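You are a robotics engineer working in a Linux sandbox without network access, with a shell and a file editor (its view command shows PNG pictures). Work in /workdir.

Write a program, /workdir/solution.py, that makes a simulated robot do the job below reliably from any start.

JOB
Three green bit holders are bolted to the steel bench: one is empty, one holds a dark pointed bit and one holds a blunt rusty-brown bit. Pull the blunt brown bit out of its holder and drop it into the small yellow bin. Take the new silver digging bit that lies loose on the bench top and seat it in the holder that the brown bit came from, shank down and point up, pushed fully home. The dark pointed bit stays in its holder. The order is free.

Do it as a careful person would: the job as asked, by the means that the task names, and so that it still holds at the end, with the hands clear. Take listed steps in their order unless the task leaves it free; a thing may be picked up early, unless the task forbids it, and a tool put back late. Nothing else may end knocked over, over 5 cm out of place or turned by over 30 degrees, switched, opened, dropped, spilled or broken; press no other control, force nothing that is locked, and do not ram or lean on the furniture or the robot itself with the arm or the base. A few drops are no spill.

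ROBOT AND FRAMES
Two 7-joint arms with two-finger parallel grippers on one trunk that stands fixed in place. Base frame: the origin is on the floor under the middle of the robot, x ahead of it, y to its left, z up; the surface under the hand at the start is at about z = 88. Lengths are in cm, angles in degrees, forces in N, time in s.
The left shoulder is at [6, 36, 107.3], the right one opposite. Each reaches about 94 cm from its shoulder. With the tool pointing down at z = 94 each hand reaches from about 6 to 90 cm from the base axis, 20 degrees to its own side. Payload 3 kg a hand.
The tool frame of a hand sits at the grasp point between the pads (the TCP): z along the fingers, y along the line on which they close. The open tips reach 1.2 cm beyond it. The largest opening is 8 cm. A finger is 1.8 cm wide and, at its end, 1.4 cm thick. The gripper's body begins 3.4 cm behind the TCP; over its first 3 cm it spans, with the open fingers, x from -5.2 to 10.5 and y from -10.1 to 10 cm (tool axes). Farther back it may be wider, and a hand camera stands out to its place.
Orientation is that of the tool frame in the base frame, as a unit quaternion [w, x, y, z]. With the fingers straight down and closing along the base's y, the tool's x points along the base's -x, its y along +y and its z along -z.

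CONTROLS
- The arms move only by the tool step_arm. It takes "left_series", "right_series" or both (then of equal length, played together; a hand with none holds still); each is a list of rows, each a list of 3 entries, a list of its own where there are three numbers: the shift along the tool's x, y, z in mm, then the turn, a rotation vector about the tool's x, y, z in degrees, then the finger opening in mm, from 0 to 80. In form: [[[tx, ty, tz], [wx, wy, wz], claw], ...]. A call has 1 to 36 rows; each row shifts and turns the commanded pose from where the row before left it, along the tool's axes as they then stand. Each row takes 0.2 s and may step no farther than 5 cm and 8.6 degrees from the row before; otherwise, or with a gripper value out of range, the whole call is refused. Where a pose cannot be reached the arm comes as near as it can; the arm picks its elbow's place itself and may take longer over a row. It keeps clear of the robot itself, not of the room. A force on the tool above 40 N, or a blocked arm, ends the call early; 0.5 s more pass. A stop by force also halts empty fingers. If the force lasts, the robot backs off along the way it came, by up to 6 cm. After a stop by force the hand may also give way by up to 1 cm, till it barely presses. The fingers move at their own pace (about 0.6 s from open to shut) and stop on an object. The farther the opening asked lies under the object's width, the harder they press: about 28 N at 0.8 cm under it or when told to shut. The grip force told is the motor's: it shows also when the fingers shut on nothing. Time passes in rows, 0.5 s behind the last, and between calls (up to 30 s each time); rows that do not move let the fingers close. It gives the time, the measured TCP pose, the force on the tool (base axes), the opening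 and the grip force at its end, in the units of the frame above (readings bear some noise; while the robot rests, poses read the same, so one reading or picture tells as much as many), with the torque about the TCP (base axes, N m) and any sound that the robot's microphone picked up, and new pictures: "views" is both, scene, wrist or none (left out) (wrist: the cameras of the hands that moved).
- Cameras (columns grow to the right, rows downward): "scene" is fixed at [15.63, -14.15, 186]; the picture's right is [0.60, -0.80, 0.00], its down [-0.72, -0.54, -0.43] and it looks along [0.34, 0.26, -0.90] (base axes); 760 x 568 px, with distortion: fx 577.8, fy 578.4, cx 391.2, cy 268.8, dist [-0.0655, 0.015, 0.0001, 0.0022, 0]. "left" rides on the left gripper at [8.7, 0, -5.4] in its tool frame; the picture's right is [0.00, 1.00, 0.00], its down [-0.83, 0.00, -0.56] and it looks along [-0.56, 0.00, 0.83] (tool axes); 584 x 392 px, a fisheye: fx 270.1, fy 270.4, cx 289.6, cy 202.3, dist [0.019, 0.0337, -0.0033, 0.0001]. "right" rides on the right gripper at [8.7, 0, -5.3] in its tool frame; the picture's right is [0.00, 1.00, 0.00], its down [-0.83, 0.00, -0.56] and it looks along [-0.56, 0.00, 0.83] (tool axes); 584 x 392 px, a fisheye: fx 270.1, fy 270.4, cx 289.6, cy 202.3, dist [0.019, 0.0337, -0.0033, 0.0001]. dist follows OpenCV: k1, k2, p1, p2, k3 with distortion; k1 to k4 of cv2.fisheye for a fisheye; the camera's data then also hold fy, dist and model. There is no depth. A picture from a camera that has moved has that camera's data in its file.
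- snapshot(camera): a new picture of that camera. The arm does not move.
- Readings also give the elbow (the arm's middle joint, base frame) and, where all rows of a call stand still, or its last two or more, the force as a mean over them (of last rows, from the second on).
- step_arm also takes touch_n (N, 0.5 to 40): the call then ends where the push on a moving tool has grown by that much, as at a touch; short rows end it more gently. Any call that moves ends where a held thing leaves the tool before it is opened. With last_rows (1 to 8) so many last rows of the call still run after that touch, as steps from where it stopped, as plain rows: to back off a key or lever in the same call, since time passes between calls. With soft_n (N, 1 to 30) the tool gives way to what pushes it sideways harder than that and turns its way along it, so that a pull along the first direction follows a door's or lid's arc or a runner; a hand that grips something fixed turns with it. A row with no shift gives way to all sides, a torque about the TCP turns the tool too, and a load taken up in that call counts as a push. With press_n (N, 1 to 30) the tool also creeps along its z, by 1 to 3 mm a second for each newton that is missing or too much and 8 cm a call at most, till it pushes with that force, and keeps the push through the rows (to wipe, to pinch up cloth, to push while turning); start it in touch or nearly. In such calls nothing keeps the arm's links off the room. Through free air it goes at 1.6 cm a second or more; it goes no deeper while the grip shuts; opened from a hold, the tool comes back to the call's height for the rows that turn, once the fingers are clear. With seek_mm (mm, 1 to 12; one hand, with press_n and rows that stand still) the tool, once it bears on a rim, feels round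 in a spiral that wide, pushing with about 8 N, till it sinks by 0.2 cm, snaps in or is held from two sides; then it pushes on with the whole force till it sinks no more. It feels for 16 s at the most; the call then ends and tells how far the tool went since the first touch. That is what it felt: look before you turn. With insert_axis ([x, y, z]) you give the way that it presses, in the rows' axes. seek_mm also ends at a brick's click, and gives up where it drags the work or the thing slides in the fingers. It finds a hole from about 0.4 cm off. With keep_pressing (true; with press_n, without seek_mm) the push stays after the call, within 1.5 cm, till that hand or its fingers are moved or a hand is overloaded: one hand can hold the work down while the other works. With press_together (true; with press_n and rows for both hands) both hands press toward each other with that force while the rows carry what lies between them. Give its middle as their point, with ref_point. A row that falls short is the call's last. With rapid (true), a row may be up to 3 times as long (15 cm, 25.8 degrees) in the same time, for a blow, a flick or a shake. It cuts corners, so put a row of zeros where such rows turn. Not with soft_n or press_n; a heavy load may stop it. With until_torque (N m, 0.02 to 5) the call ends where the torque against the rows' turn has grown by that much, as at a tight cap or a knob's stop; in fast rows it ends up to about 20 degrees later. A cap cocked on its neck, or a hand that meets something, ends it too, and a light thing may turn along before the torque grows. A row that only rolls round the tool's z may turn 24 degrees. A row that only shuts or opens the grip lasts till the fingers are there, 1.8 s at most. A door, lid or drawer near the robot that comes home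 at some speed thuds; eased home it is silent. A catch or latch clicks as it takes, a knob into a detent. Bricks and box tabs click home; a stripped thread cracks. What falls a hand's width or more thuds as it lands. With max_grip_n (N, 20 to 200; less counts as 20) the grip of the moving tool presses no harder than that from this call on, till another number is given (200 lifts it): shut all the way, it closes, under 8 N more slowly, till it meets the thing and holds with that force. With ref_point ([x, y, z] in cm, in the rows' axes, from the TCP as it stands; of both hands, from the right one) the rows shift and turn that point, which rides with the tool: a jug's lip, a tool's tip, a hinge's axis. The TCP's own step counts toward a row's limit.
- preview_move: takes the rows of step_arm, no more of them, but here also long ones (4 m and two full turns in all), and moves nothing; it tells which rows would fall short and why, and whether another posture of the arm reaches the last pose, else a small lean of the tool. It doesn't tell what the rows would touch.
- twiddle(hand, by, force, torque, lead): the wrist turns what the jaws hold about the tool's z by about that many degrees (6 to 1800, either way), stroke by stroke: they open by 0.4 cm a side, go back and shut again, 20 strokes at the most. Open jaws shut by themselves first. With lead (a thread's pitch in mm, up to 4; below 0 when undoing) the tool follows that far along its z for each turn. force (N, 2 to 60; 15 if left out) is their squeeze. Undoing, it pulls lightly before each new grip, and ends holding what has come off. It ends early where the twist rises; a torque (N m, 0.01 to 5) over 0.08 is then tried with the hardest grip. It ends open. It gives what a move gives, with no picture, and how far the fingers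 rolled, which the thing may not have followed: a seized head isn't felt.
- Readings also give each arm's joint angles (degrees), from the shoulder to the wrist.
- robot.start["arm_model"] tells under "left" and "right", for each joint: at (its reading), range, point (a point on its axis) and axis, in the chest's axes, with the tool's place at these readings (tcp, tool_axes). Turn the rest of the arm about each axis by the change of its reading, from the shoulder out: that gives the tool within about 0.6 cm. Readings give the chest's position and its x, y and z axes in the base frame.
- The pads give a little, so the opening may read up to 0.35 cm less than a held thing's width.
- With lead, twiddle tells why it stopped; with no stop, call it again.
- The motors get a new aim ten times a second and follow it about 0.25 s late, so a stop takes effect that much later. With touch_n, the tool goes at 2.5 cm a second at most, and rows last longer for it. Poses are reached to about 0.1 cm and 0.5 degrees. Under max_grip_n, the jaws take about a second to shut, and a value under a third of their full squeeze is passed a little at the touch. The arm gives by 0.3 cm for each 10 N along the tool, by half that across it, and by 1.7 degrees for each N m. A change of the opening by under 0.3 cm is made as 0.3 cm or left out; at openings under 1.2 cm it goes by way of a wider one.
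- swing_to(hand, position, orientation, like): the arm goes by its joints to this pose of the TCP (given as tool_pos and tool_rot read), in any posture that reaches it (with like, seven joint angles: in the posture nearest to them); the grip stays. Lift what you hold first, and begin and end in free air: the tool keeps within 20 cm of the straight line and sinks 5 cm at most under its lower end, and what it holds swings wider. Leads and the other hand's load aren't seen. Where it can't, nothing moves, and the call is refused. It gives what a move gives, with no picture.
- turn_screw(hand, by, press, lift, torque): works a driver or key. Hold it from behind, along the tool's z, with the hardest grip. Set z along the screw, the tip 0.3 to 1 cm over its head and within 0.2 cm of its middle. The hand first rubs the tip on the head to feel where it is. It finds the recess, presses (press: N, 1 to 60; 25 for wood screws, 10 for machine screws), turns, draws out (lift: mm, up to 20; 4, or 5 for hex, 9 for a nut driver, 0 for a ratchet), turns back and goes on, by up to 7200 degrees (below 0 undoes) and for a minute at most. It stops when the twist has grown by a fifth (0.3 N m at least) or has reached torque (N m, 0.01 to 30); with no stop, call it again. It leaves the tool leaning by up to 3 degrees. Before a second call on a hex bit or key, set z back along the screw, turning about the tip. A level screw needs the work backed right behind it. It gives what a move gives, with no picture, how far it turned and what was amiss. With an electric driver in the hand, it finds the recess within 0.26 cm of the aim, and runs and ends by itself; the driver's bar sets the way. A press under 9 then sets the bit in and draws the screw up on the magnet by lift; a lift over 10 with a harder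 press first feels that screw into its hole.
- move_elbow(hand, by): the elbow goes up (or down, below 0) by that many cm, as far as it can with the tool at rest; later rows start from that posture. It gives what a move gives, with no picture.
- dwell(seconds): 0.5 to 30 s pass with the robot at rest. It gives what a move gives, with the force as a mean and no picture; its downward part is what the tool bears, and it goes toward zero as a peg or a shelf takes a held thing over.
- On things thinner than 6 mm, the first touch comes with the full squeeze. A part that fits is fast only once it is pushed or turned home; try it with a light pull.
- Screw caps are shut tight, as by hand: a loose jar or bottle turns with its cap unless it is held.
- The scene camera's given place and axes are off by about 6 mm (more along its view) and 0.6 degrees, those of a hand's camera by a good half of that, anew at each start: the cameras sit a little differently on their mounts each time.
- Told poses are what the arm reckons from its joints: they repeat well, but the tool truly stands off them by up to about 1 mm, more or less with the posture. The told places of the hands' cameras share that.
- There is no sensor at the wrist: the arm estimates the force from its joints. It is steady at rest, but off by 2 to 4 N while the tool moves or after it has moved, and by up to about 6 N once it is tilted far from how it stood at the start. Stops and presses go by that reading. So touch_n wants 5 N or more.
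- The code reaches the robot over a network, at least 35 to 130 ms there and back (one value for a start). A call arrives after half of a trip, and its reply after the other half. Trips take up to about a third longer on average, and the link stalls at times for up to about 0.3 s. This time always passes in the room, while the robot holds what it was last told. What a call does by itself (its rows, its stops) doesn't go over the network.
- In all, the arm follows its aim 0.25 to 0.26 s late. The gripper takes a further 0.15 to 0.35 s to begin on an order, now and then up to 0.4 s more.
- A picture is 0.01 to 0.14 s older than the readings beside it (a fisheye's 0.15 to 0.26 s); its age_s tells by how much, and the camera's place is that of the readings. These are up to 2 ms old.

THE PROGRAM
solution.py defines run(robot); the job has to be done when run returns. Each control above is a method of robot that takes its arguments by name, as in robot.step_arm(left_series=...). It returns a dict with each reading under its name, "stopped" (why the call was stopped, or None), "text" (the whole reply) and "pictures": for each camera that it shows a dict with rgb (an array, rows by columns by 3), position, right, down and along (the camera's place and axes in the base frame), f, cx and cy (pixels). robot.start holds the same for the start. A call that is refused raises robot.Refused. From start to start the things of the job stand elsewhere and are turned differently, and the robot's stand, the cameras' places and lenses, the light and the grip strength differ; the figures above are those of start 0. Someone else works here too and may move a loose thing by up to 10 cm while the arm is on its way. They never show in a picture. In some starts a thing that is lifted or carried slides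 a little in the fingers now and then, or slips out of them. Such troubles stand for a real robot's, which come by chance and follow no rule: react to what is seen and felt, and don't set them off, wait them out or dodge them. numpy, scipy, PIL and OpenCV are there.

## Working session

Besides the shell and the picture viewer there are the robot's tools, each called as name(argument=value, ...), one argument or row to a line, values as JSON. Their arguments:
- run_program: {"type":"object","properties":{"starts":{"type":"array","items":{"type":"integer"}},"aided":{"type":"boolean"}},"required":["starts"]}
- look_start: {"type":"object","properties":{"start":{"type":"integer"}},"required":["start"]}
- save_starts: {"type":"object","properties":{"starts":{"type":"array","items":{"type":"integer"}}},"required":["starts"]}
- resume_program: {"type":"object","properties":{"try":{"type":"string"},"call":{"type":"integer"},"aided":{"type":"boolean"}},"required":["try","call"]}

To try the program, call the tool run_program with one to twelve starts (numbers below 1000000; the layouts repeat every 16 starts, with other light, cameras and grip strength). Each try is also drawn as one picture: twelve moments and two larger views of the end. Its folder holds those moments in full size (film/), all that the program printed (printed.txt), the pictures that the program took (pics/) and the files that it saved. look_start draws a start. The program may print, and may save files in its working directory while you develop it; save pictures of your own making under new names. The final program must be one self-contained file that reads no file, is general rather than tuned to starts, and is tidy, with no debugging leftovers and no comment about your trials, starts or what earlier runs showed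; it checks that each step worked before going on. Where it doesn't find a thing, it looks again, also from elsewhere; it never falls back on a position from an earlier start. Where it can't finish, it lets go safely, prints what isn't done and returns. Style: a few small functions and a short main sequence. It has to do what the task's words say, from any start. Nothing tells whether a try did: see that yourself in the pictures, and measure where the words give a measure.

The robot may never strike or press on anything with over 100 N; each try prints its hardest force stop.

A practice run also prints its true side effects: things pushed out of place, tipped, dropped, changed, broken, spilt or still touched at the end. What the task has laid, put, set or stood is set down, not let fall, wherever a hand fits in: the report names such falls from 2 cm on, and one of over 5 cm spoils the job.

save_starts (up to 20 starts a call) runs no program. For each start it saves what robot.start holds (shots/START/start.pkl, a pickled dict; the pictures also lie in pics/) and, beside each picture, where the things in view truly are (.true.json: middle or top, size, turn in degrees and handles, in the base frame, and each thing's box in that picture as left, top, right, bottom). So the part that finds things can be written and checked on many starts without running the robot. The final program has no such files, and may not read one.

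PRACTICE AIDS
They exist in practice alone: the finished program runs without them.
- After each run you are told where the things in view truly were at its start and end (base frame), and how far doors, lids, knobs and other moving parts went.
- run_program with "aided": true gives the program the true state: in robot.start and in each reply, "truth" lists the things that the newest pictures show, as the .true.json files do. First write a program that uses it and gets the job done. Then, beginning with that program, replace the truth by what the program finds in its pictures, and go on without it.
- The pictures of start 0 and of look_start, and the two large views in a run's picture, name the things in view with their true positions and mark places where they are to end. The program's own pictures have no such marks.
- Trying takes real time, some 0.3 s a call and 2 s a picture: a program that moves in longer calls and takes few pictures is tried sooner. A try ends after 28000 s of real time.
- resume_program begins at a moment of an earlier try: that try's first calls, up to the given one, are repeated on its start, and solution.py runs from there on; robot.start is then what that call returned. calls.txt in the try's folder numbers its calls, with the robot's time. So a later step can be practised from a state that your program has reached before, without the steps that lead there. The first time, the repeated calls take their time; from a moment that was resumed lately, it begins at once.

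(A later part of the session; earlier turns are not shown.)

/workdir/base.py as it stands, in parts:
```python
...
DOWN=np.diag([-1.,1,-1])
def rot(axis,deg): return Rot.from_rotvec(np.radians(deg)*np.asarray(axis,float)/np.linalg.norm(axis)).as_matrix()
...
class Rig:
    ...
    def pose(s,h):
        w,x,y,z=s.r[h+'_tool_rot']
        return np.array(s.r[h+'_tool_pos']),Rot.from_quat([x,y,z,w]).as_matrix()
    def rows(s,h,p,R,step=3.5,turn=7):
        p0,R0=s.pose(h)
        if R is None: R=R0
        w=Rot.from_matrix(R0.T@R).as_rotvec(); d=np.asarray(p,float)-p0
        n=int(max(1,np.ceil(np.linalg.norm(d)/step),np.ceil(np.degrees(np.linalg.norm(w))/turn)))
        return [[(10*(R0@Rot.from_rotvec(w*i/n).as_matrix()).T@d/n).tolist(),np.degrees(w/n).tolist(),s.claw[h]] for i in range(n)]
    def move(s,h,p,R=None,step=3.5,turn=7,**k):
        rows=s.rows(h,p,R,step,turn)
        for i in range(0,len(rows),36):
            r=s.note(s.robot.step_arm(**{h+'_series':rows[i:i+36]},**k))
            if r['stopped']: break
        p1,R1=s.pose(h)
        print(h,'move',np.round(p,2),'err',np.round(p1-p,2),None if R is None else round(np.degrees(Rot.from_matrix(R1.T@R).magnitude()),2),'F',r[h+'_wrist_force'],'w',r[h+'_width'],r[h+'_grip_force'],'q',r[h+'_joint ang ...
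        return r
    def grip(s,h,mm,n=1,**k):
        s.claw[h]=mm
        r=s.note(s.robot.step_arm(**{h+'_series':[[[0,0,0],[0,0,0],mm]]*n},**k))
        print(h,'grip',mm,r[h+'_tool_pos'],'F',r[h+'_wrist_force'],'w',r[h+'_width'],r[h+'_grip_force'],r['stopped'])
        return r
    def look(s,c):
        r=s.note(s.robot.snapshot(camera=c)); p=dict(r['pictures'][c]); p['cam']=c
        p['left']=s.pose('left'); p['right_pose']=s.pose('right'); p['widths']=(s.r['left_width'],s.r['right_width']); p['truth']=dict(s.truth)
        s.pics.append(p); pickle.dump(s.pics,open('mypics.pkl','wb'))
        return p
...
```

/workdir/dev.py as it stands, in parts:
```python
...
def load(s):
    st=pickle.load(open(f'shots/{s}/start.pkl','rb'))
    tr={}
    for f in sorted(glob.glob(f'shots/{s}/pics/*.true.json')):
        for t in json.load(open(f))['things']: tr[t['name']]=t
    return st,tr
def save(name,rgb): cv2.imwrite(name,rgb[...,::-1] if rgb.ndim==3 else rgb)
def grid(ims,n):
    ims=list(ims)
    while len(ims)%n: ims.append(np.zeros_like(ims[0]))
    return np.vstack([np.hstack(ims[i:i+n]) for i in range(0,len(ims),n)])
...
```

View /workdir/v/a.png

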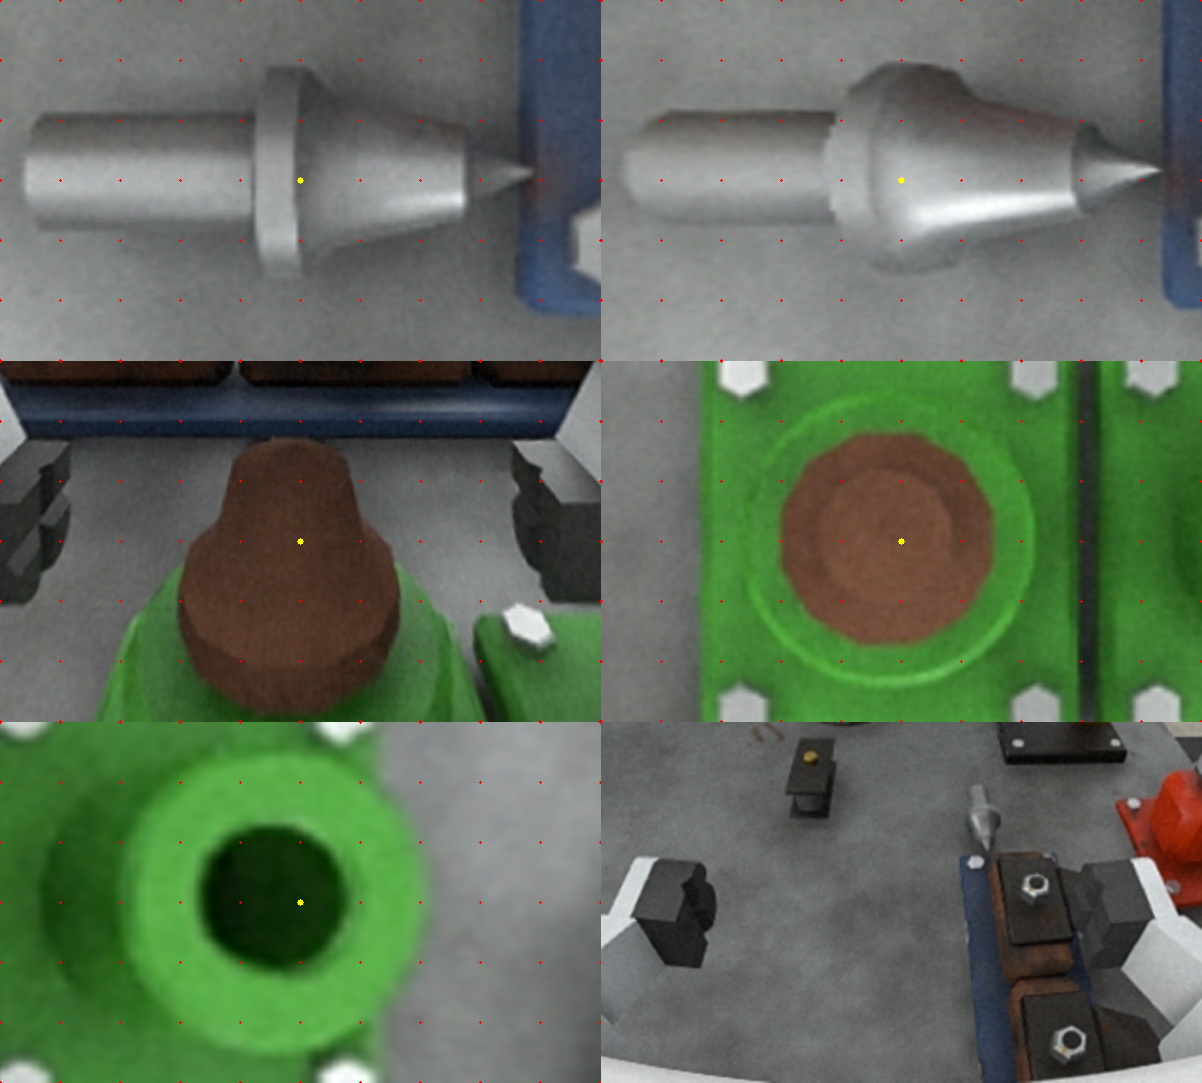

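View /workdir/v/b.png

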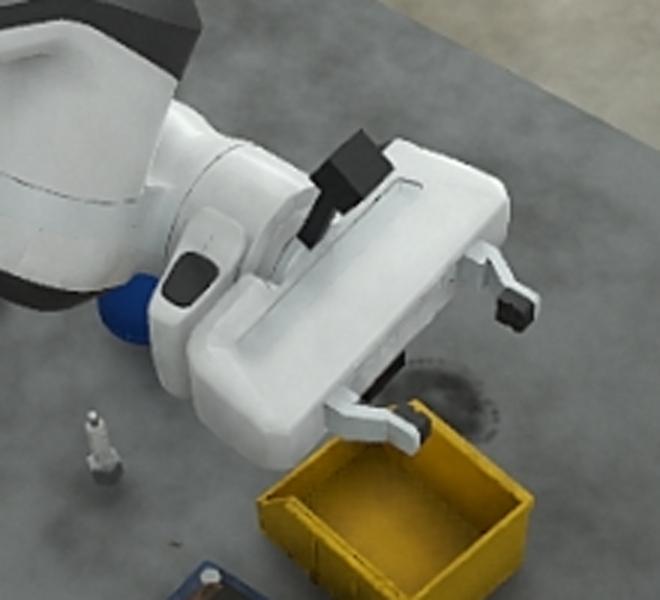

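```bash
cd /workdir; cat base.py > solution.py; cat >> solution.py <<'E'
def run(robot):
    g=Rig(robot)
    def T(n):
        t=g.truth[n]; print('   TRUE',n,t['centre'],t['yaw'],t['tilt'],t['foot_top_z'])
    N,B='new digging bit','blunt digging bit'
    b=np.array(g.truth[N]['centre']); h=np.array(g.truth[B]['centre']); h[2]=92.7; c=np.array(g.truth['swarf bin']['centre'])
    g.claw['left']=55
    g.move('left',h+[0,0,10],DOWN)
    g.move('left',h+[0,0,1.7],DOWN,step=2)
    g.grip('left',0); g.grip('left',0,3)
    for k in range(1,9):
        g.move('left',h+[0,0,1.7+.5*k],DOWN,step=.3,views='wrist'); T(B)
    g.move('left',h+[0,0,10],DOWN); g.look('left'); T(B)
    g.move('left',[c[0],c[1],103],DOWN); g.look('left'); T(B)
    g.move('left',[c[0],c[1],95.5],DOWN); g.look('left'); T(B)
    g.grip('left',45); g.move('left',[c[0],c[1],106],DOWN); g.look('left'); T(B)
    R=rot(Z,-90)@DOWN
    g.claw['left']=55
    p=b+[0,1.7,0]
    g.move('left',p+[0,0,12],R)
    g.move('left',p+[0,0,3],R)
    g.move('left',p,R,step=1); g.look('left'); T(N)
    g.grip('left',0); g.grip('left',0,3); g.look('left'); T(N)
    g.move('left',p+[0,0,4],R,step=1); g.look('left'); T(N)
    g.move('left',p+[0,0,14],R)
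    RI=np.array([Z,-Y,X]).T
    print(robot.preview_move(left_series=g.rows('left',h+[8,0,12],RI))['text'])
    g.move('left',h+[8,0,12],RI); g.look('left'); T(N)
    g.move('left',h+[0,0,7],RI); g.look('left'); g.look('scene'); T(N)
    for k in range(1,9):
        g.move('left',h+[0,0,6.5-.5*k],RI,step=.3,views='wrist',touch_n=10); T(N)
    g.look('left')
    g.grip('left',55); g.look('left'); T(N)
    g.move('left',h+[0,0,12],RI); g.look('left'); T(N)
    g.move('left',h+[0,0,12],DOWN); g.look('left'); T(N)
E
```

```text
(no output)
```

run_program(
  starts=[0],
  aided=true,
)

```text
start 0: the program ran to its end; ended at 56 s after 52 calls; force stops 0; side effects: none; picture: runs/003_start0/film.png
truly, at the start (base frame, cm): first bit holder middle [33.0, 7.0, 90.4], turned 90.0 degrees; blunt digging bit middle [33.0, 7.0, 92.4], turned 90.0 degrees; swarf bin middle [64.7, 21.2, 91.7], turned 171.0 degrees; new digging bit middle [54.0, -13.9, 89.6], turned -180.0 degrees; rivet press crank middle [45.0, -26.9, 110.3], turned to 0.0 degrees (shut 0.0, open 1130.0); rivet press ram middle [45.0, -32.0, 98.0], slid to 0.0 (shut 0.0, open 2.6); hub bearing middle [69.0, -38.0, 93.3], slid to 0.0 (shut 0.0, open 1.5); third tooth nut middle [52.0, 22.0, 94.0], turned to 45.0 degrees (shut -1080.0, open 60.0); joining pin middle [71.0, -20.0, 90.9], slid to 0.0 (shut 0.0, open 1.0); joining link middle [71.0, -20.0, 89.8], turned 90.0 degrees; second tooth nut middle [52.0, 10.0, 94.0], turned to 45.0 degrees (shut -1080.0, open 60.0); idler hub middle [69.0, -38.0, 90.2], turned 90.0 degrees; first tooth nut middle [52.0, -2.0, 94.0], turned to 45.0 degrees (shut -1080.0, open 60.0); part-worn digging bit middle [33.0, 15.5, 93.0], turned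 90.0 degrees; new spark plug middle [58.0, 40.0, 90.8], turned 90.0 degrees; arbor press ram middle [52.0, -64.0, 114.2], slid to -0.0 (shut 0.0, open 7.0)
truly, at the end (base frame, cm): first bit holder middle [33.0, 7.0, 90.4], turned 90.0 degrees; blunt digging bit middle [64.6, 21.1, 91.6], turned 90.0 degrees; swarf bin middle [64.7, 21.2, 91.7], turned 171.0 degrees; new digging bit middle [50.1, -16.0, 89.7], turned -55.0 degrees; part-worn digging bit middle [33.0, 15.5, 93.0], turned 90.0 degrees; headed boom pin middle [34.0, -10.0, 95.7], slid to 0.0 (shut 0.0, open 1.2); rivet press crank middle [45.0, -26.9, 110.3], turned to 0.0 degrees (shut 0.0, open 1130.0); second tooth nut middle [52.0, 10.0, 94.0], turned to 45.0 degrees (shut -1080.0, open 60.0); first tooth nut middle [52.0, -2.0, 94.0], turned to 45.0 degrees (shut -1080.0, open 60.0); third tooth nut middle [52.0, 22.0, 94.0], turned to 45.0 degrees (shut -1080.0, open 60.0); rivet press ram middle [45.0, -32.0, 98.0], slid to 0.0 (shut 0.0, open 2.6); hub bearing middle [69.0, -38.0, 93.3], slid to 0.0 (shut 0.0, open 1.5); joining pin middle [71.0, -20.0, 90.9], slid to 0.0 (shut 0.0, open 1.0); joining link middle [71.0, -20.0, 89.8], turned 90.0 degrees; idler hub middle [69.0, -38.0, 90.2], turned 90.0 degrees; arbor press ram middle [52.0, -64.0, 114.2], slid to -0.0 (shut 0.0, open 7.0)
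truly, parts that move: rivet press crank turns from 0 (shut) to 1130 (open) degrees: 0 at the start, 0 to 0 on the way, 0 at the end; rivet press ram slides from 0 (shut) to 26 (open) mm: 0 at the start, 0 to 0 on the way, 0 at the end; hub bearing slides from 0 (shut) to 15 (open) mm: 0 at the start, 0 to 0 on the way, 0 at the end; third tooth nut turns from -1080 (shut) to 60 (open) degrees: 45 at the start, 45 to 45 on the way, 45 at the end; joining pin slides from 0 (shut) to 10 (open) mm: 0 at the start, 0 to 0 on the way, 0 at the end; second tooth nut turns from -1080 (shut) to 60 (open) degrees: 45 at the start, 45 to 45 on the way, 45 at the end; first tooth nut turns from -1080 (shut) to 60 (open) degrees: 45 at the start, 45 to 45 on the way, 45 at the end; arbor press ram slides from 0 (shut) to 70 (open) mm: -0 at the start, -0 to -0 on the way, -0 at the end
ew digging bit [50.1, -16.0, 89.7] -55.0 109 [86.2, 93.3]
left move [33.   7.  99.7] err [-0.07 -0.05  0.04] 0.36 F [-6.6, -4.2, -2.4] w 0.0 21.7 q [37.2, -10.6, 39.6, 164.6, -99.8, 78.6, -21.6] None
   TRUE new digging bit [50.1, -16.0, 89.7] -55.0 109 [86.2, 93.3]
left move [33.   7.  98.7] err [ 0.07 -0.01  0.03] 0.23 F [-6.6, -2.4, -2.4] w 0.0 21.8 q [36.7, -8.0, 39.8, 164.5, -101.3, 80.3, -19.9] None
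   TRUE new digging bit [50.1, -16.0, 89.7] -55.0 109 [86.2, 93.3]
left move [33.   7.  98.2] err [ 0.09  0.01 -0.04] 0.11 F [-5.0, -3.2, -1.9] w 0.0 21.9 q [36.6, -6.1, 40.0, 164.1, -101.3, 81.8, -19.5] None
   TRUE new digging bit [50.1, -16.0, 89.7] -55.0 109 [86.2, 93.3]
left move [33.   7.  97.7] err [-0.12  0.   -0.04] 0.11 F [-5.1, -3.3, -2.3] w 0.0 22.2 q [36.6, -4.8, 40.3, 163.9, -101.3, 82.8, -18.9] None
   TRUE new digging bit [50.1, -16.0, 89.7] -55.0 109 [86.2, 93.3]
left move [33.   7.  97.2] err [0.04 0.01 0.09] 0.27 F [-5.4, -3.5, -2.9] w 0.0 21.5 q [36.4, -3.5, 40.3, 163.7, -101.8, 83.7, -18.3] None
   TRUE new digging bit [50.1, -16.0, 89.7] -55.0 109 [86.2, 93.3]
left move [33.   7.  96.7] err [ 0.03  0.02 -0.02] 0.53 F [-6.9, -3.0, -2.7] w 0.0 22.3 q [36.2, -2.5, 40.2, 163.8, -102.7, 83.9, -17.1] None
   TRUE new digging bit [50.1, -16.0, 89.7] -55.0 109 [86.2, 93.3]
left move [33.   7.  96.2] err [-0.04 -0.04 -0.03] 0.41 F [-6.4, -2.5, -1.5] w 0.0 21.7 q [36.4, 0.3, 40.5, 163.0, -102.7, 86.8, -16.1] None
   TRUE new digging bit [50.1, -16.0, 89.7] -55.0 109 [86.2, 93.3]
left move [33.   7.  95.7] err [ 0.03 -0.03  0.03] 0.16 F [-6.5, -2.7, -2.4] w 0.0 21.4 q [36.2, 1.3, 40.3, 162.8, -103.1, 87.2, -16.1] None
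   TRUE new digging bit [50.1, -16.0, 89.7] -55.0 109 [86.2, 93.3]
left move [33.   7.  95.2] err [-0.02  0.02 -0.05] 0.11 F [-8.4, -4.8, -1.9] w 0.0 21.8 q [36.3, 2.9, 40.3, 162.7, -103.4, 88.4, -15.3] None
   TRUE new digging bit [50.1, -16.0, 89.7] -55.0 109 [86.2, 93.3]
left grip 55 [32.99, 7.02, 95.15] F [-8.4, -4.7, -2.0] w 5.46 0.0 None
   TRUE new digging bit [50.1, -16.0, 89.7] -55.0 109 [86.2, 93.3]
left move [ 33.    7.  104.7] err [-0.01  0.03  0.09] 0.16 F [-6.1, -3.2, -3.3] w 5.46 0.1 q [38.7, -24.2, 36.5, 166.0, -97.1, 69.0, -30.6] None
   TRUE new digging bit [50.1, -16.0, 89.7] -55.0 109 [86.2, 93.3]
left move [ 33.    7.  104.7] err [-0.07 -0.07 -0.29] 43.07 F [-1.4, -2.3, -0.9] w 5.46 0.0 q [77.7, -14.2, -39.7, 134.7, -163.9, -32.7, -123.9] None
   TRUE new digging bit [50.1, -16.0, 89.7] -55.0 109 [86.2, 93.3]
```

```bash
cd /workdir; D=$(ls -d runs/* | tail -1); cat $D/printed.txt; python -c "
from dev import *
P=pickle.load(open('$D/mypics.pkl','rb'))
save('v/a.png',cv2.resize(grid([p['rgb'] if p['cam']!='scene' else cv2.resize(p['rgb'],(584,392)) for p in P],4),None,fx=.75,fy=.75,interpolation=cv2.INTER_AREA))
"
```

```text
left move [ 33.    7.  102.7] err [-0.12  0.02 -0.02] 0.16 F [-1.5, -1.2, 1.3] w 5.49 0.0 q [20.0, -26.1, 26.7, 149.6, 13.8, 55.0, 36.3] None
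left move [33.   7.  94.4] err [ 0.03 -0.06 -0.04] 0.0 F [-1.3, -2.7, 2.5] w 5.49 0.1 q [18.5, -15.6, 30.1, 154.9, 12.3, 39.4, 38.1] None
left grip 0 [33.04, 6.98, 94.36] F [-1.7, -2.3, 1.8] w 3.21 28.3 None
left grip 0 [33.04, 6.98, 94.36] F [-1.6, -2.4, 1.9] w 3.21 28.5 None
left move [33.   7.  94.9] err [ 0.05 -0.01 -0.47] 0.0 F [1.2, -5.4, -9.6] w 3.21 27.9 q [18.6, -15.9, 30.0, 155.0, 12.4, 39.5, 38.0] None
   TRUE blunt digging bit [33.0, 7.0, 92.5] 90.0 1 [89.3, 95.7]
left move [33.   7.  95.4] err [ 0.    0.11 -0.03] 0.28 F [-0.1, -0.5, -8.2] w 3.21 28.0 q [18.8, -17.4, 29.6, 154.6, 12.6, 41.5, 37.8] None
   TRUE blunt digging bit [33.0, 7.1, 93.4] 90.0 1 [90.2, 96.7]
left move [33.   7.  95.9] err [ 0.   -0.08  0.36] 0.28 F [-0.5, -0.1, -3.9] w 3.21 28.2 q [19.2, -18.6, 29.1, 154.1, 13.4, 42.8, 37.3] None
   TRUE blunt digging bit [33.0, 6.9, 94.3] 90.0 1 [91.1, 97.6]
left move [33.   7.  96.4] err [ 0.01 -0.05  0.05] 0.47 F [0.9, -2.5, 0.2] w 3.21 28.1 q [19.3, -18.8, 29.0, 153.9, 13.3, 43.4, 36.8] None
   TRUE blunt digging bit [33.0, 7.0, 94.5] 90.0 1 [91.3, 97.7]
left move [33.   7.  96.9] err [-0.07  0.03  0.06] 0.26 F [-1.8, -1.7, -0.5] w 3.21 28.2 q [19.3, -19.6, 28.8, 153.6, 13.4, 44.7, 37.0] None
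   TRUE blunt digging bit [32.9, 7.1, 95.0] 90.0 1 [91.8, 98.3]
left move [33.   7.  97.4] err [ 0.01 -0.05  0.05] 0.38 F [-2.2, -2.9, -2.6] w 3.21 28.1 q [19.5, -20.2, 28.5, 153.5, 13.8, 45.0, 36.8] None
   TRUE blunt digging bit [33.0, 7.0, 95.5] 90.0 1 [92.3, 98.7]
left move [33.   7.  97.9] err [ 0.08  0.03 -0.03] 0.28 F [-3.3, -0.6, -2.8] w 3.21 28.0 q [19.4, -20.6, 28.3, 152.9, 13.5, 46.4, 36.8] None
   TRUE blunt digging bit [33.0, 7.1, 95.9] 90.0 1 [92.7, 99.2]
left move [33.   7.  98.4] err [-0.1   0.05 -0.01] 0.36 F [-1.9, -0.8, -0.8] w 3.21 28.0 q [19.6, -21.4, 28.2, 152.8, 13.7, 47.4, 36.7] None
   TRUE blunt digging bit [32.9, 7.1, 96.5] 90.0 1 [93.2, 99.7]
left move [ 33.    7.  102.7] err [-0.04 -0.05  0.04] 0.36 F [-2.3, -0.7, 1.4] w 3.21 28.1 q [20.1, -26.2, 26.7, 149.6, 13.7, 54.6, 36.4] None
   TRUE blunt digging bit [33.0, 7.0, 100.8] 90.0 1 [97.6, 104.1]
left move [ 64.7  21.2 103. ] err [ 0.15 -0.05  0.01] 0.26 F [-1.1, -1.4, 0.8] w 3.21 28.2 q [3.2, 12.4, 11.7, 109.0, -2.9, 58.8, 16.0] None
   TRUE blunt digging bit [64.8, 21.2, 101.1] 90.0 1 [97.8, 104.3]
left move [64.7 21.2 95.5] err [-0.09 -0.09  0.05] 0.43 F [-2.0, -1.1, 0.2] w 3.21 28.4 q [3.6, 17.6, 11.2, 113.4, -3.9, 49.5, 16.7] None
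   TRUE blunt digging bit [64.6, 21.1, 93.6] 90.0 0 [90.4, 96.8]
left grip 45 [64.6, 21.12, 95.54] F [-2.1, -1.1, 1.3] w 4.5 0.0 None
left move [ 64.7  21.2 106. ] err [0.02 0.   0.06] 0.16 F [-1.8, -0.7, 1.4] w 4.5 0.1 q [3.3, 10.5, 11.5, 106.9, -2.3, 62.8, 15.6] None
   TRUE blunt digging bit [64.6, 21.1, 91.6] 90.0 0 [88.4, 94.8]
left move [ 54.  -12.2 101.6] err [ 0.14  0.05 -0.13] 0.6 F [0.0, -0.1, 1.8] w 5.49 0.0 q [21.4, 29.3, 29.2, 89.8, -15.6, 65.4, -35.7] None
left move [ 54.  -12.2  92.6] err [-0.07 -0.13  0.06] 0.58 F [-2.3, -1.5, 2.1] w 5.49 0.1 q [22.1, 34.7, 27.3, 95.1, -18.3, 54.2, -33.7] None
left move [ 54.  -12.2  89.6] err [ 0.09  0.01 -0.1 ] 0.23 F [-0.4, -2.0, 2.1] w 5.49 0.1 q [23.1, 37.6, 26.0, 95.1, -20.1, 52.1, -33.3] None
   TRUE new digging bit [54.0, -13.9, 89.6] -180.0 89 [87.9, 91.2]
left grip 0 [54.1, -12.19, 89.51] F [-0.2, -1.7, 1.8] w 3.24 27.6 None
left grip 0 [54.1, -12.19, 89.51] F [0.0, -1.7, 2.0] w 3.24 28.3 None
   TRUE new digging bit [54.1, -13.9, 89.6] 180.0 89 [88.0, 91.2]
left move [ 54.  -12.2  93.6] err [ 0.01 -0.04 -0.97] 0.3 F [-1.5, -0.6, 0.2] w 0.0 21.4 q [22.5, 34.9, 27.0, 94.7, -18.7, 55.0, -34.1] stopped in row 4 (left hand): the held thing left the tool; the commanded pose is now the measured one
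   TRUE new digging bit [49.6, -15.7, 89.8] -50.0 111 [86.2, 93.5]
left move [ 54.  -12.2 103.6] err [0.03 0.03 0.  ] 0.23 F [-3.9, -2.7, 0.9] w 0.0 21.8 q [21.4, 27.9, 29.3, 88.8, -14.5, 67.3, -36.6] None
every row is in reach
left move [ 41.    7.  104.7] err [-0.09 -0.03 -0.07] 0.16 F [-6.7, -4.3, -2.0] w 0.0 22.0 q [29.9, -15.5, 30.0, 159.9, -113.4, 67.7, -26.7] None
   TRUE new digging bit [50.1, -16.0, 89.7] -55.0 109 [86.2, 93.3]
left move [33.   7.  99.7] err [-0.07 -0.05  0.04] 0.36 F [-6.6, -4.2, -2.4] w 0.0 21.7 q [37.2, -10.6, 39.6, 164.6, -99.8, 78.6, -21.6] None
   TRUE new digging bit [50.1, -16.0, 89.7] -55.0 109 [86.2, 93.3]
left move [33.   7.  98.7] err [ 0.07 -0.01  0.03] 0.23 F [-6.6, -2.4, -2.4] w 0.0 21.8 q [36.7, -8.0, 39.8, 164.5, -101.3, 80.3, -19.9] None
   TRUE new digging bit [50.1, -16.0, 89.7] -55.0 109 [86.2, 93.3]
left move [33.   7.  98.2] err [ 0.09  0.01 -0.04] 0.11 F [-5.0, -3.2, -1.9] w 0.0 21.9 q [36.6, -6.1, 40.0, 164.1, -101.3, 81.8, -19.5] None
   TRUE new digging bit [50.1, -16.0, 89.7] -55.0 109 [86.2, 93.3]
left move [33.   7.  97.7] err [-0.12  0.   -0.04] 0.11 F [-5.1, -3.3, -2.3] w 0.0 22.2 q [36.6, -4.8, 40.3, 163.9, -101.3, 82.8, -18.9] None
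   TRUE new digging bit [50.1, -16.0, 89.7] -55.0 109 [86.2, 93.3]
left move [33.   7.  97.2] err [0.04 0.01 0.09] 0.27 F [-5.4, -3.5, -2.9] w 0.0 21.5 q [36.4, -3.5, 40.3, 163.7, -101.8, 83.7, -18.3] None
   TRUE new digging bit [50.1, -16.0, 89.7] -55.0 109 [86.2, 93.3]
left move [33.   7.  96.7] err [ 0.03  0.02 -0.02] 0.53 F [-6.9, -3.0, -2.7] w 0.0 22.3 q [36.2, -2.5, 40.2, 163.8, -102.7, 83.9, -17.1] None
   TRUE new digging bit [50.1, -16.0, 89.7] -55.0 109 [86.2, 93.3]
left move [33.   7.  96.2] err [-0.04 -0.04 -0.03] 0.41 F [-6.4, -2.5, -1.5] w 0.0 21.7 q [36.4, 0.3, 40.5, 163.0, -102.7, 86.8, -16.1] None
   TRUE new digging bit [50.1, -16.0, 89.7] -55.0 109 [86.2, 93.3]
left move [33.   7.  95.7] err [ 0.03 -0.03  0.03] 0.16 F [-6.5, -2.7, -2.4] w 0.0 21.4 q [36.2, 1.3, 40.3, 162.8, -103.1, 87.2, -16.1] None
   TRUE new digging bit [50.1, -16.0, 89.7] -55.0 109 [86.2, 93.3]
left move [33.   7.  95.2] err [-0.02  0.02 -0.05] 0.11 F [-8.4, -4.8, -1.9] w 0.0 21.8 q [36.3, 2.9, 40.3, 162.7, -103.4, 88.4, -15.3] None
   TRUE new digging bit [50.1, -16.0, 89.7] -55.0 109 [86.2, 93.3]
left grip 55 [32.99, 7.02, 95.15] F [-8.4, -4.7, -2.0] w 5.46 0.0 None
   TRUE new digging bit [50.1, -16.0, 89.7] -55.0 109 [86.2, 93.3]
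left move [ 33.    7.  104.7] err [-0.01  0.03  0.09] 0.16 F [-6.1, -3.2, -3.3] w 5.46 0.1 q [38.7, -24.2, 36.5, 166.0, -97.1, 69.0, -30.6] None
   TRUE new digging bit [50.1, -16.0, 89.7] -55.0 109 [86.2, 93.3]
left move [ 33.    7.  104.7] err [-0.07 -0.07 -0.29] 43.07 F [-1.4, -2.3, -0.9] w 5.46 0.0 q [77.7, -14.2, -39.7, 134.7, -163.9, -32.7, -123.9] None
   TRUE new digging bit [50.1, -16.0, 89.7] -55.0 109 [86.2, 93.3]
```

View /workdir/v/a.png

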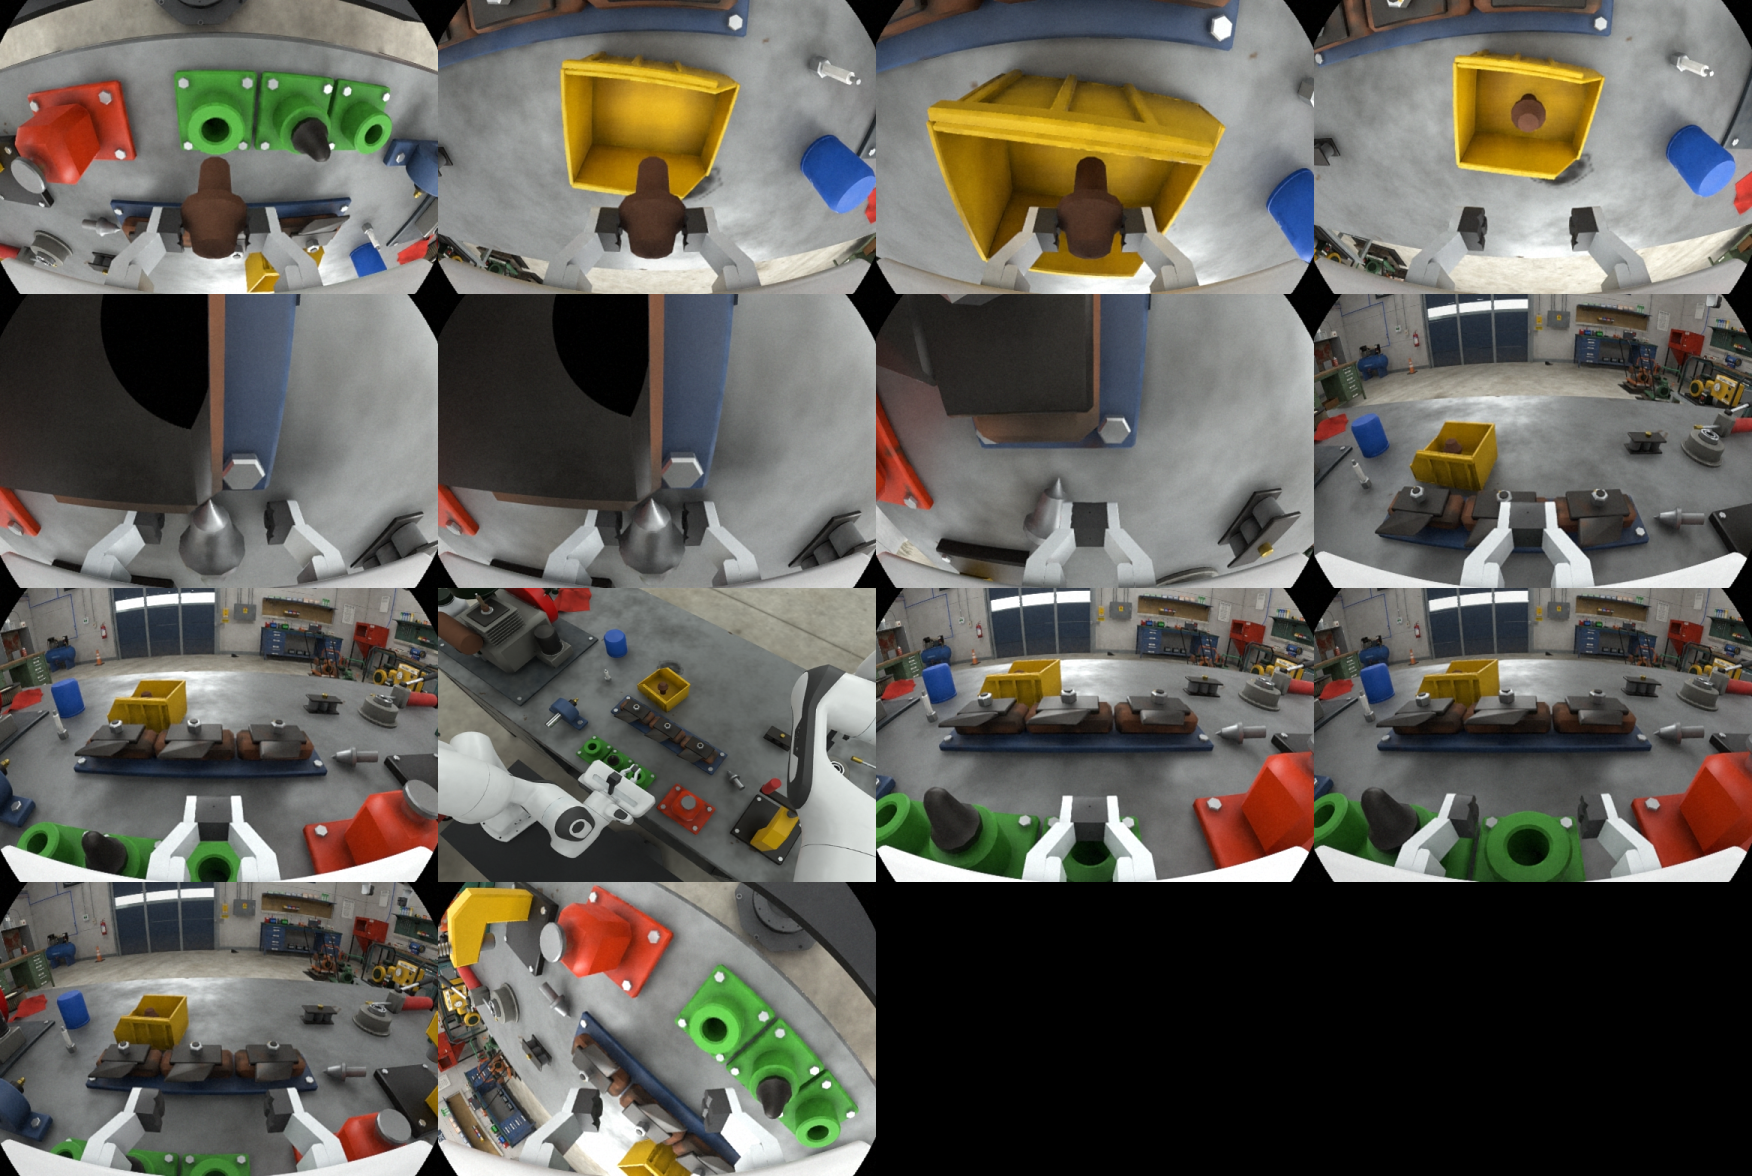

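```bash
cd /workdir; cat base.py > solution.py; cat >> solution.py <<'E'
def run(robot):
    g=Rig(robot)
    def T(n):
        t=g.truth[n]; p,R=g.pose('left'); print('   TRUE',n,t['centre'],t['yaw'],t['tilt'],t['foot_top_z'],'in tool',np.round(R.T@(np.array(t['centre'])-p),2))
    N,B='new digging bit','blunt digging bit'
    b=np.array(g.truth[N]['centre']); h=np.array(g.truth[B]['centre']); h[2]=92.7; c=np.array(g.truth['swarf bin']['centre'])
    g.claw['left']=55
    g.move('left',h+[0,0,10],DOWN)
    g.move('left',h+[0,0,1.7],DOWN,step=2)
    g.grip('left',0)
    g.move('left',h+[0,0,10],DOWN,step=.6)
    g.move('left',[c[0],c[1],103],DOWN)
    g.move('left',[c[0],c[1],95.5],DOWN)
    g.grip('left',45); g.move('left',[c[0],c[1],106],DOWN)
    print('-----')
    R=rot(Z,-90)@DOWN
    g.claw['left']=55
    p=b+[0,0,0.3]
    g.move('left',p+[0,0,12],R)
    g.move('left',p+[0,0,3],R)
    g.move('left',p,R,step=1); g.look('left'); T(N)
    g.grip('left',0); g.grip('left',0,3); g.look('left'); T(N)
    g.move('left',p+[0,0,4],R,step=1); g.look('left'); T(N)
    g.move('left',p+[0,0,14],R)
    RI=np.array([Z,-Y,X]).T
    g.move('left',h+[8,0,12],RI); g.look('left'); T(N)
    g.move('left',h+[0,0,6],RI); g.look('left'); g.look('scene'); T(N)
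    off=np.array(g.truth[N]['centre'])-g.pose('left')[0]
    for k in range(1,8):
        g.move('left',h-off+[0,0,5-.5*k],RI,step=.3,views='wrist',touch_n=10); T(N)
    g.look('left')
    g.grip('left',55); g.look('left'); T(N)
    g.move('left',h+[0,0,12],RI); g.look('left'); T(N)
    g.move('left',h+[0,0,12],R); g.look('left'); T(N)
    g.move('left',h+[0,0,12],DOWN); g.look('left'); T(N)
E
cat > show.py <<'E'
import sys
from dev import *
D=sorted(glob.glob('runs/*'))[-1] if len(sys.argv)<2 else sys.argv[1]
P=pickle.load(open(D+'/mypics.pkl','rb'))
save('v/a.png',cv2.resize(grid([p['rgb'] if p['cam']!='scene' else cv2.resize(p['rgb'],(584,392)) for p in P],4),None,fx=.7,fy=.7,interpolation=cv2.INTER_AREA))
E
```

```text
(no output)
```

run_program(
  starts=[0],
  aided=true,
)

```text
start 0: the program ran to its end; ended at 51 s after 39 calls; force stops 0; side effects: none; picture: runs/004_start0/film.png
truly, at the start (base frame, cm): first bit holder middle [33.0, 7.0, 90.4], turned 90.0 degrees; blunt digging bit middle [33.0, 7.0, 92.4], turned 90.0 degrees; swarf bin middle [64.7, 21.2, 91.7], turned 171.0 degrees; new digging bit middle [54.0, -13.9, 89.6], turned -180.0 degrees; rivet press crank middle [45.0, -26.9, 110.3], turned to 0.0 degrees (shut 0.0, open 1130.0); rivet press ram middle [45.0, -32.0, 98.0], slid to 0.0 (shut 0.0, open 2.6); hub bearing middle [69.0, -38.0, 93.3], slid to 0.0 (shut 0.0, open 1.5); third tooth nut middle [52.0, 22.0, 94.0], turned to 45.0 degrees (shut -1080.0, open 60.0); joining pin middle [71.0, -20.0, 90.9], slid to 0.0 (shut 0.0, open 1.0); joining link middle [71.0, -20.0, 89.8], turned 90.0 degrees; second tooth nut middle [52.0, 10.0, 94.0], turned to 45.0 degrees (shut -1080.0, open 60.0);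 idler hub middle [69.0, -38.0, 90.2], turned 90.0 degrees; first tooth nut middle [52.0, -2.0, 94.0], turned to 45.0 degrees (shut -1080.0, open 60.0); part-worn digging bit middle [33.0, 15.5, 93.0], turned 90.0 degrees; new spark plug middle [58.0, 40.0, 90.8], turned 90.0 degrees; arbor press ram middle [52.0, -64.0, 114.2], slid to -0.0 (shut 0.0, open 7.0)
truly, at the end (base frame, cm): first bit holder middle [33.0, 7.0, 90.4], turned 90.0 degrees; blunt digging bit middle [64.6, 21.1, 91.6], turned 90.0 degrees; swarf bin middle [64.7, 21.2, 91.7], turned 171.0 degrees; new digging bit middle [33.0, 7.0, 94.1], turned 81.0 degrees; part-worn digging bit middle [33.0, 15.5, 93.0], turned 90.0 degrees; headed boom pin middle [34.0, -10.0, 95.7], slid to 0.0 (shut 0.0, open 1.2); rivet press crank middle [45.0, -26.9, 110.3], turned to 0.0 degrees (shut 0.0, open 1130.0); second tooth nut middle [52.0, 10.0, 94.0], turned to 45.0 degrees (shut -1080.0, open 60.0); first tooth nut middle [52.0, -2.0, 94.0], turned to 45.0 degrees (shut -1080.0, open 60.0); third tooth nut middle [52.0, 22.0, 94.0], turned to 45.0 degrees (shut -1080.0, open 60.0); rivet press ram middle [45.0, -32.0, 98.0], slid to 0.0 (shut 0.0, open 2.6); hub bearing middle [69.0, -38.0, 93.3], slid to 0.0 (shut 0.0, open 1.5); joining pin middle [71.0, -20.0, 90.9], slid to 0.0 (shut 0.0, open 1.0); joining link middle [71.0, -20.0, 89.8], turned 90.0 degrees; idler hub middle [69.0, -38.0, 90.2], turned 90.0 degrees; arbor press ram middle [52.0, -64.0, 114.2], slid to -0.0 (shut 0.0, open 7.0)
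truly, parts that move: rivet press crank turns from 0 (shut) to 1130 (open) degrees: 0 at the start, 0 to 0 on the way, 0 at the end; rivet press ram slides from 0 (shut) to 26 (open) mm: 0 at the start, 0 to 0 on the way, 0 at the end; hub bearing slides from 0 (shut) to 15 (open) mm: 0 at the start, 0 to 0 on the way, 0 at the end; third tooth nut turns from -1080 (shut) to 60 (open) degrees: 45 at the start, 45 to 45 on the way, 45 at the end; joining pin slides from 0 (shut) to 10 (open) mm: 0 at the start, 0 to 0 on the way, 0 at the end; second tooth nut turns from -1080 (shut) to 60 (open) degrees: 45 at the start, 45 to 45 on the way, 45 at the end; first tooth nut turns from -1080 (shut) to 60 (open) degrees: 45 at the start, 45 to 45 on the way, 45 at the end; arbor press ram slides from 0 (shut) to 70 (open) mm: -0 at the start, -0 to -0 on the way, -0 at the end
1 97.31] err [ 0.04 -0.01  0.  ] 0.49 F [-8.0, -4.6, -4.1] w 3.48 28.1 q [38.4, -3.9, 39.0, 164.1, -101.6, 83.6, -18.1] None
   TRUE new digging bit [32.9, 7.0, 97.0] 81.0 1 [92.9, 101.1] in tool [-0.31 -0.    0.27]
left move [32.59  7.01 96.81] err [-0.03 -0.05 -0.02] 0.16 F [-7.2, -4.1, -3.3] w 3.48 28.2 q [38.4, -2.1, 39.2, 163.6, -101.3, 85.1, -17.5] None
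   TRUE new digging bit [32.9, 7.0, 96.5] 82.0 1 [92.3, 100.6] in tool [-0.29 -0.04  0.34]
left move [32.59  7.01 96.31] err [ 0.   -0.03  0.03] 0.16 F [-7.6, -4.5, -4.4] w 3.48 27.8 q [38.4, -0.8, 39.2, 163.4, -101.6, 86.0, -16.9] None
   TRUE new digging bit [32.9, 7.0, 96.0] 82.0 1 [91.9, 100.2] in tool [-0.34 -0.02  0.31]
left move [32.59  7.01 95.81] err [0.01 0.01 0.06] 0.0 F [-8.8, -2.0, -1.2] w 3.48 28.0 q [38.3, 0.7, 39.2, 163.1, -102.0, 87.1, -16.1] None
   TRUE new digging bit [32.9, 7.0, 95.5] 82.0 1 [91.4, 99.7] in tool [-0.37  0.02  0.3 ]
left move [32.59  7.01 95.31] err [ 0.01 -0.   -0.03] 0.16 F [-5.3, -3.6, 0.6] w 3.48 27.9 q [38.3, 2.4, 39.1, 162.8, -102.4, 88.2, -15.4] None
   TRUE new digging bit [32.9, 7.0, 95.0] 82.0 1 [90.8, 99.1] in tool [-0.28  0.01  0.3 ]
left move [32.59  7.01 94.81] err [ 0.03 -0.    0.23] 0.16 F [-5.0, -3.6, 4.2] w 3.48 28.2 q [38.2, 2.8, 39.0, 162.9, -103.0, 88.3, -14.8] None
   TRUE new digging bit [32.9, 7.0, 94.7] 81.0 1 [90.6, 98.9] in tool [-0.34  0.01  0.28]
left move [32.59  7.01 94.31] err [ 0.05 -0.01  0.12] 0.26 F [-8.1, -2.5, 8.5] w 3.48 28.1 q [38.3, 4.8, 38.8, 162.5, -103.6, 89.6, -14.2] None
   TRUE new digging bit [33.0, 7.0, 94.1] 81.0 1 [90.0, 98.2] in tool [-0.33 -0.    0.36]
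left grip 55 [32.64, 7.01, 94.42] F [-6.6, -4.1, -1.9] w 5.49 0.0 None
   TRUE new digging bit [33.0, 7.0, 94.1] 81.0 1 [90.0, 98.2] in tool [-0.32  0.01  0.36]
left move [ 33.    7.  104.7] err [-0.04  0.09 -0.34] 0.23 F [-4.4, -2.2, -3.1] w 5.49 0.1 q [39.9, -23.2, 35.4, 166.2, -97.7, 69.7, -29.8] None
   TRUE new digging bit [33.0, 7.0, 94.1] 81.0 1 [90.0, 98.2] in tool [-10.26   0.09   0.07]
left move [ 33.    7.  104.7] err [ 0.05 -0.09  0.01] 0.55 F [-2.1, -1.5, -0.3] w 5.49 0.0 q [46.4, -24.8, 0.6, 147.8, 0.5, 57.0, -42.9] None
   TRUE new digging bit [33.0, 7.0, 94.1] 81.0 1 [90.0, 98.2] in tool [ 0.11 -0.   10.61]
left move [ 33.    7.  104.7] err [-0.03  0.03  0.05] 0.36 F [-2.3, -2.2, 0.7] w 5.49 0.0 q [30.2, -26.0, 16.3, 147.9, 8.0, 57.6, 40.6] None
   TRUE new digging bit [33.0, 7.0, 94.1] 81.0 1 [90.0, 98.2] in tool [-1.000e-02 -9.000e-02  1.065e+01]
```

```bash
cd /workdir; D=$(ls -d runs/* | tail -1); sed -n '/-----/,$p' $D/printed.txt | head -22; python show.py
```

```text
-----
left move [ 54.  -13.9 101.9] err [ 0.14 -0.01 -0.06] 0.3 F [-0.3, -1.9, -0.5] w 5.49 0.1 q [23.1, 31.5, 29.1, 85.9, -15.9, 67.0, -34.8] None
left move [ 54.  -13.9  92.9] err [ 0.02 -0.07  0.02] 0.36 F [-0.1, -0.3, 1.4] w 5.49 0.2 q [24.2, 36.7, 26.9, 91.3, -19.2, 56.4, -32.9] None
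left move [ 54.  -13.9  89.9] err [0.   0.02 0.04] 0.36 F [-2.6, -2.5, 2.4] w 5.49 0.1 q [24.4, 39.1, 26.2, 92.1, -19.9, 53.5, -32.6] None
   TRUE new digging bit [54.0, -13.9, 89.6] -180.0 89 [87.9, 91.2] in tool [-0.02  0.    0.34]
left grip 0 [54.01, -13.87, 89.94] F [-2.6, -3.1, 2.4] w 3.51 28.3 None
left grip 0 [54.01, -13.87, 89.94] F [-2.8, -3.1, 2.3] w 3.51 27.8 None
   TRUE new digging bit [54.0, -13.9, 89.6] -180.0 89 [87.9, 91.2] in tool [-0.03 -0.01  0.34]
left move [ 54.  -13.9  93.9] err [-0.06  0.   -0.04] 0.33 F [-1.0, -0.9, -1.1] w 3.51 28.4 q [24.0, 35.8, 27.1, 91.2, -18.7, 57.3, -33.2] None
   TRUE new digging bit [54.0, -13.9, 93.5] 180.0 89 [91.9, 95.1] in tool [0.   0.06 0.36]
left move [ 54.  -13.9 103.9] err [ 0.17 -0.05 -0.03] 0.67 F [-1.9, -1.4, -0.3] w 3.51 27.8 q [23.5, 30.8, 29.0, 83.8, -15.0, 69.8, -35.7] None
left move [ 41.    7.  104.7] err [-0.09 -0.01 -0.09] 0.55 F [-6.4, -5.9, -3.9] w 3.48 27.9 q [31.4, -14.9, 28.8, 159.9, -113.5, 68.8, -26.4] None
   TRUE new digging bit [41.3, 7.0, 104.5] 83.0 1 [100.4, 108.7] in tool [-0.11 -0.01  0.39]
left move [33.   7.  98.7] err [-0.01  0.11  0.01] 0.14 F [-6.5, -3.5, -6.2] w 3.48 28.3 q [38.4, -7.7, 38.3, 164.5, -100.9, 80.9, -20.3] None
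   TRUE new digging bit [33.4, 7.1, 98.6] 83.0 1 [94.5, 102.8] in tool [-0.11  0.01  0.41]
left move [32.59  7.01 97.31] err [ 0.04 -0.01  0.  ] 0.49 F [-8.0, -4.6, -4.1] w 3.48 28.1 q [38.4, -3.9, 39.0, 164.1, -101.6, 83.6, -18.1] None
   TRUE new digging bit [32.9, 7.0, 97.0] 81.0 1 [92.9, 101.1] in tool [-0.31 -0.    0.27]
left move [32.59  7.01 96.81] err [-0.03 -0.05 -0.02] 0.16 F [-7.2, -4.1, -3.3] w 3.48 28.2 q [38.4, -2.1, 39.2, 163.6, -101.3, 85.1, -17.5] None
   TRUE new digging bit [32.9, 7.0, 96.5] 82.0 1 [92.3, 100.6] in tool [-0.29 -0.04  0.34]
left move [32.59  7.01 96.31] err [ 0.   -0.03  0.03] 0.16 F [-7.6, -4.5, -4.4] w 3.48 27.8 q [38.4, -0.8, 39.2, 163.4, -101.6, 86.0, -16.9] None
   TRUE new digging bit [32.9, 7.0, 96.0] 82.0 1 [91.9, 100.2] in tool [-0.34 -0.02  0.31]
left move [32.59  7.01 95.81] err [0.01 0.01 0.06] 0.0 F [-8.8, -2.0, -1.2] w 3.48 28.0 q [38.3, 0.7, 39.2, 163.1, -102.0, 87.1, -16.1] None
```

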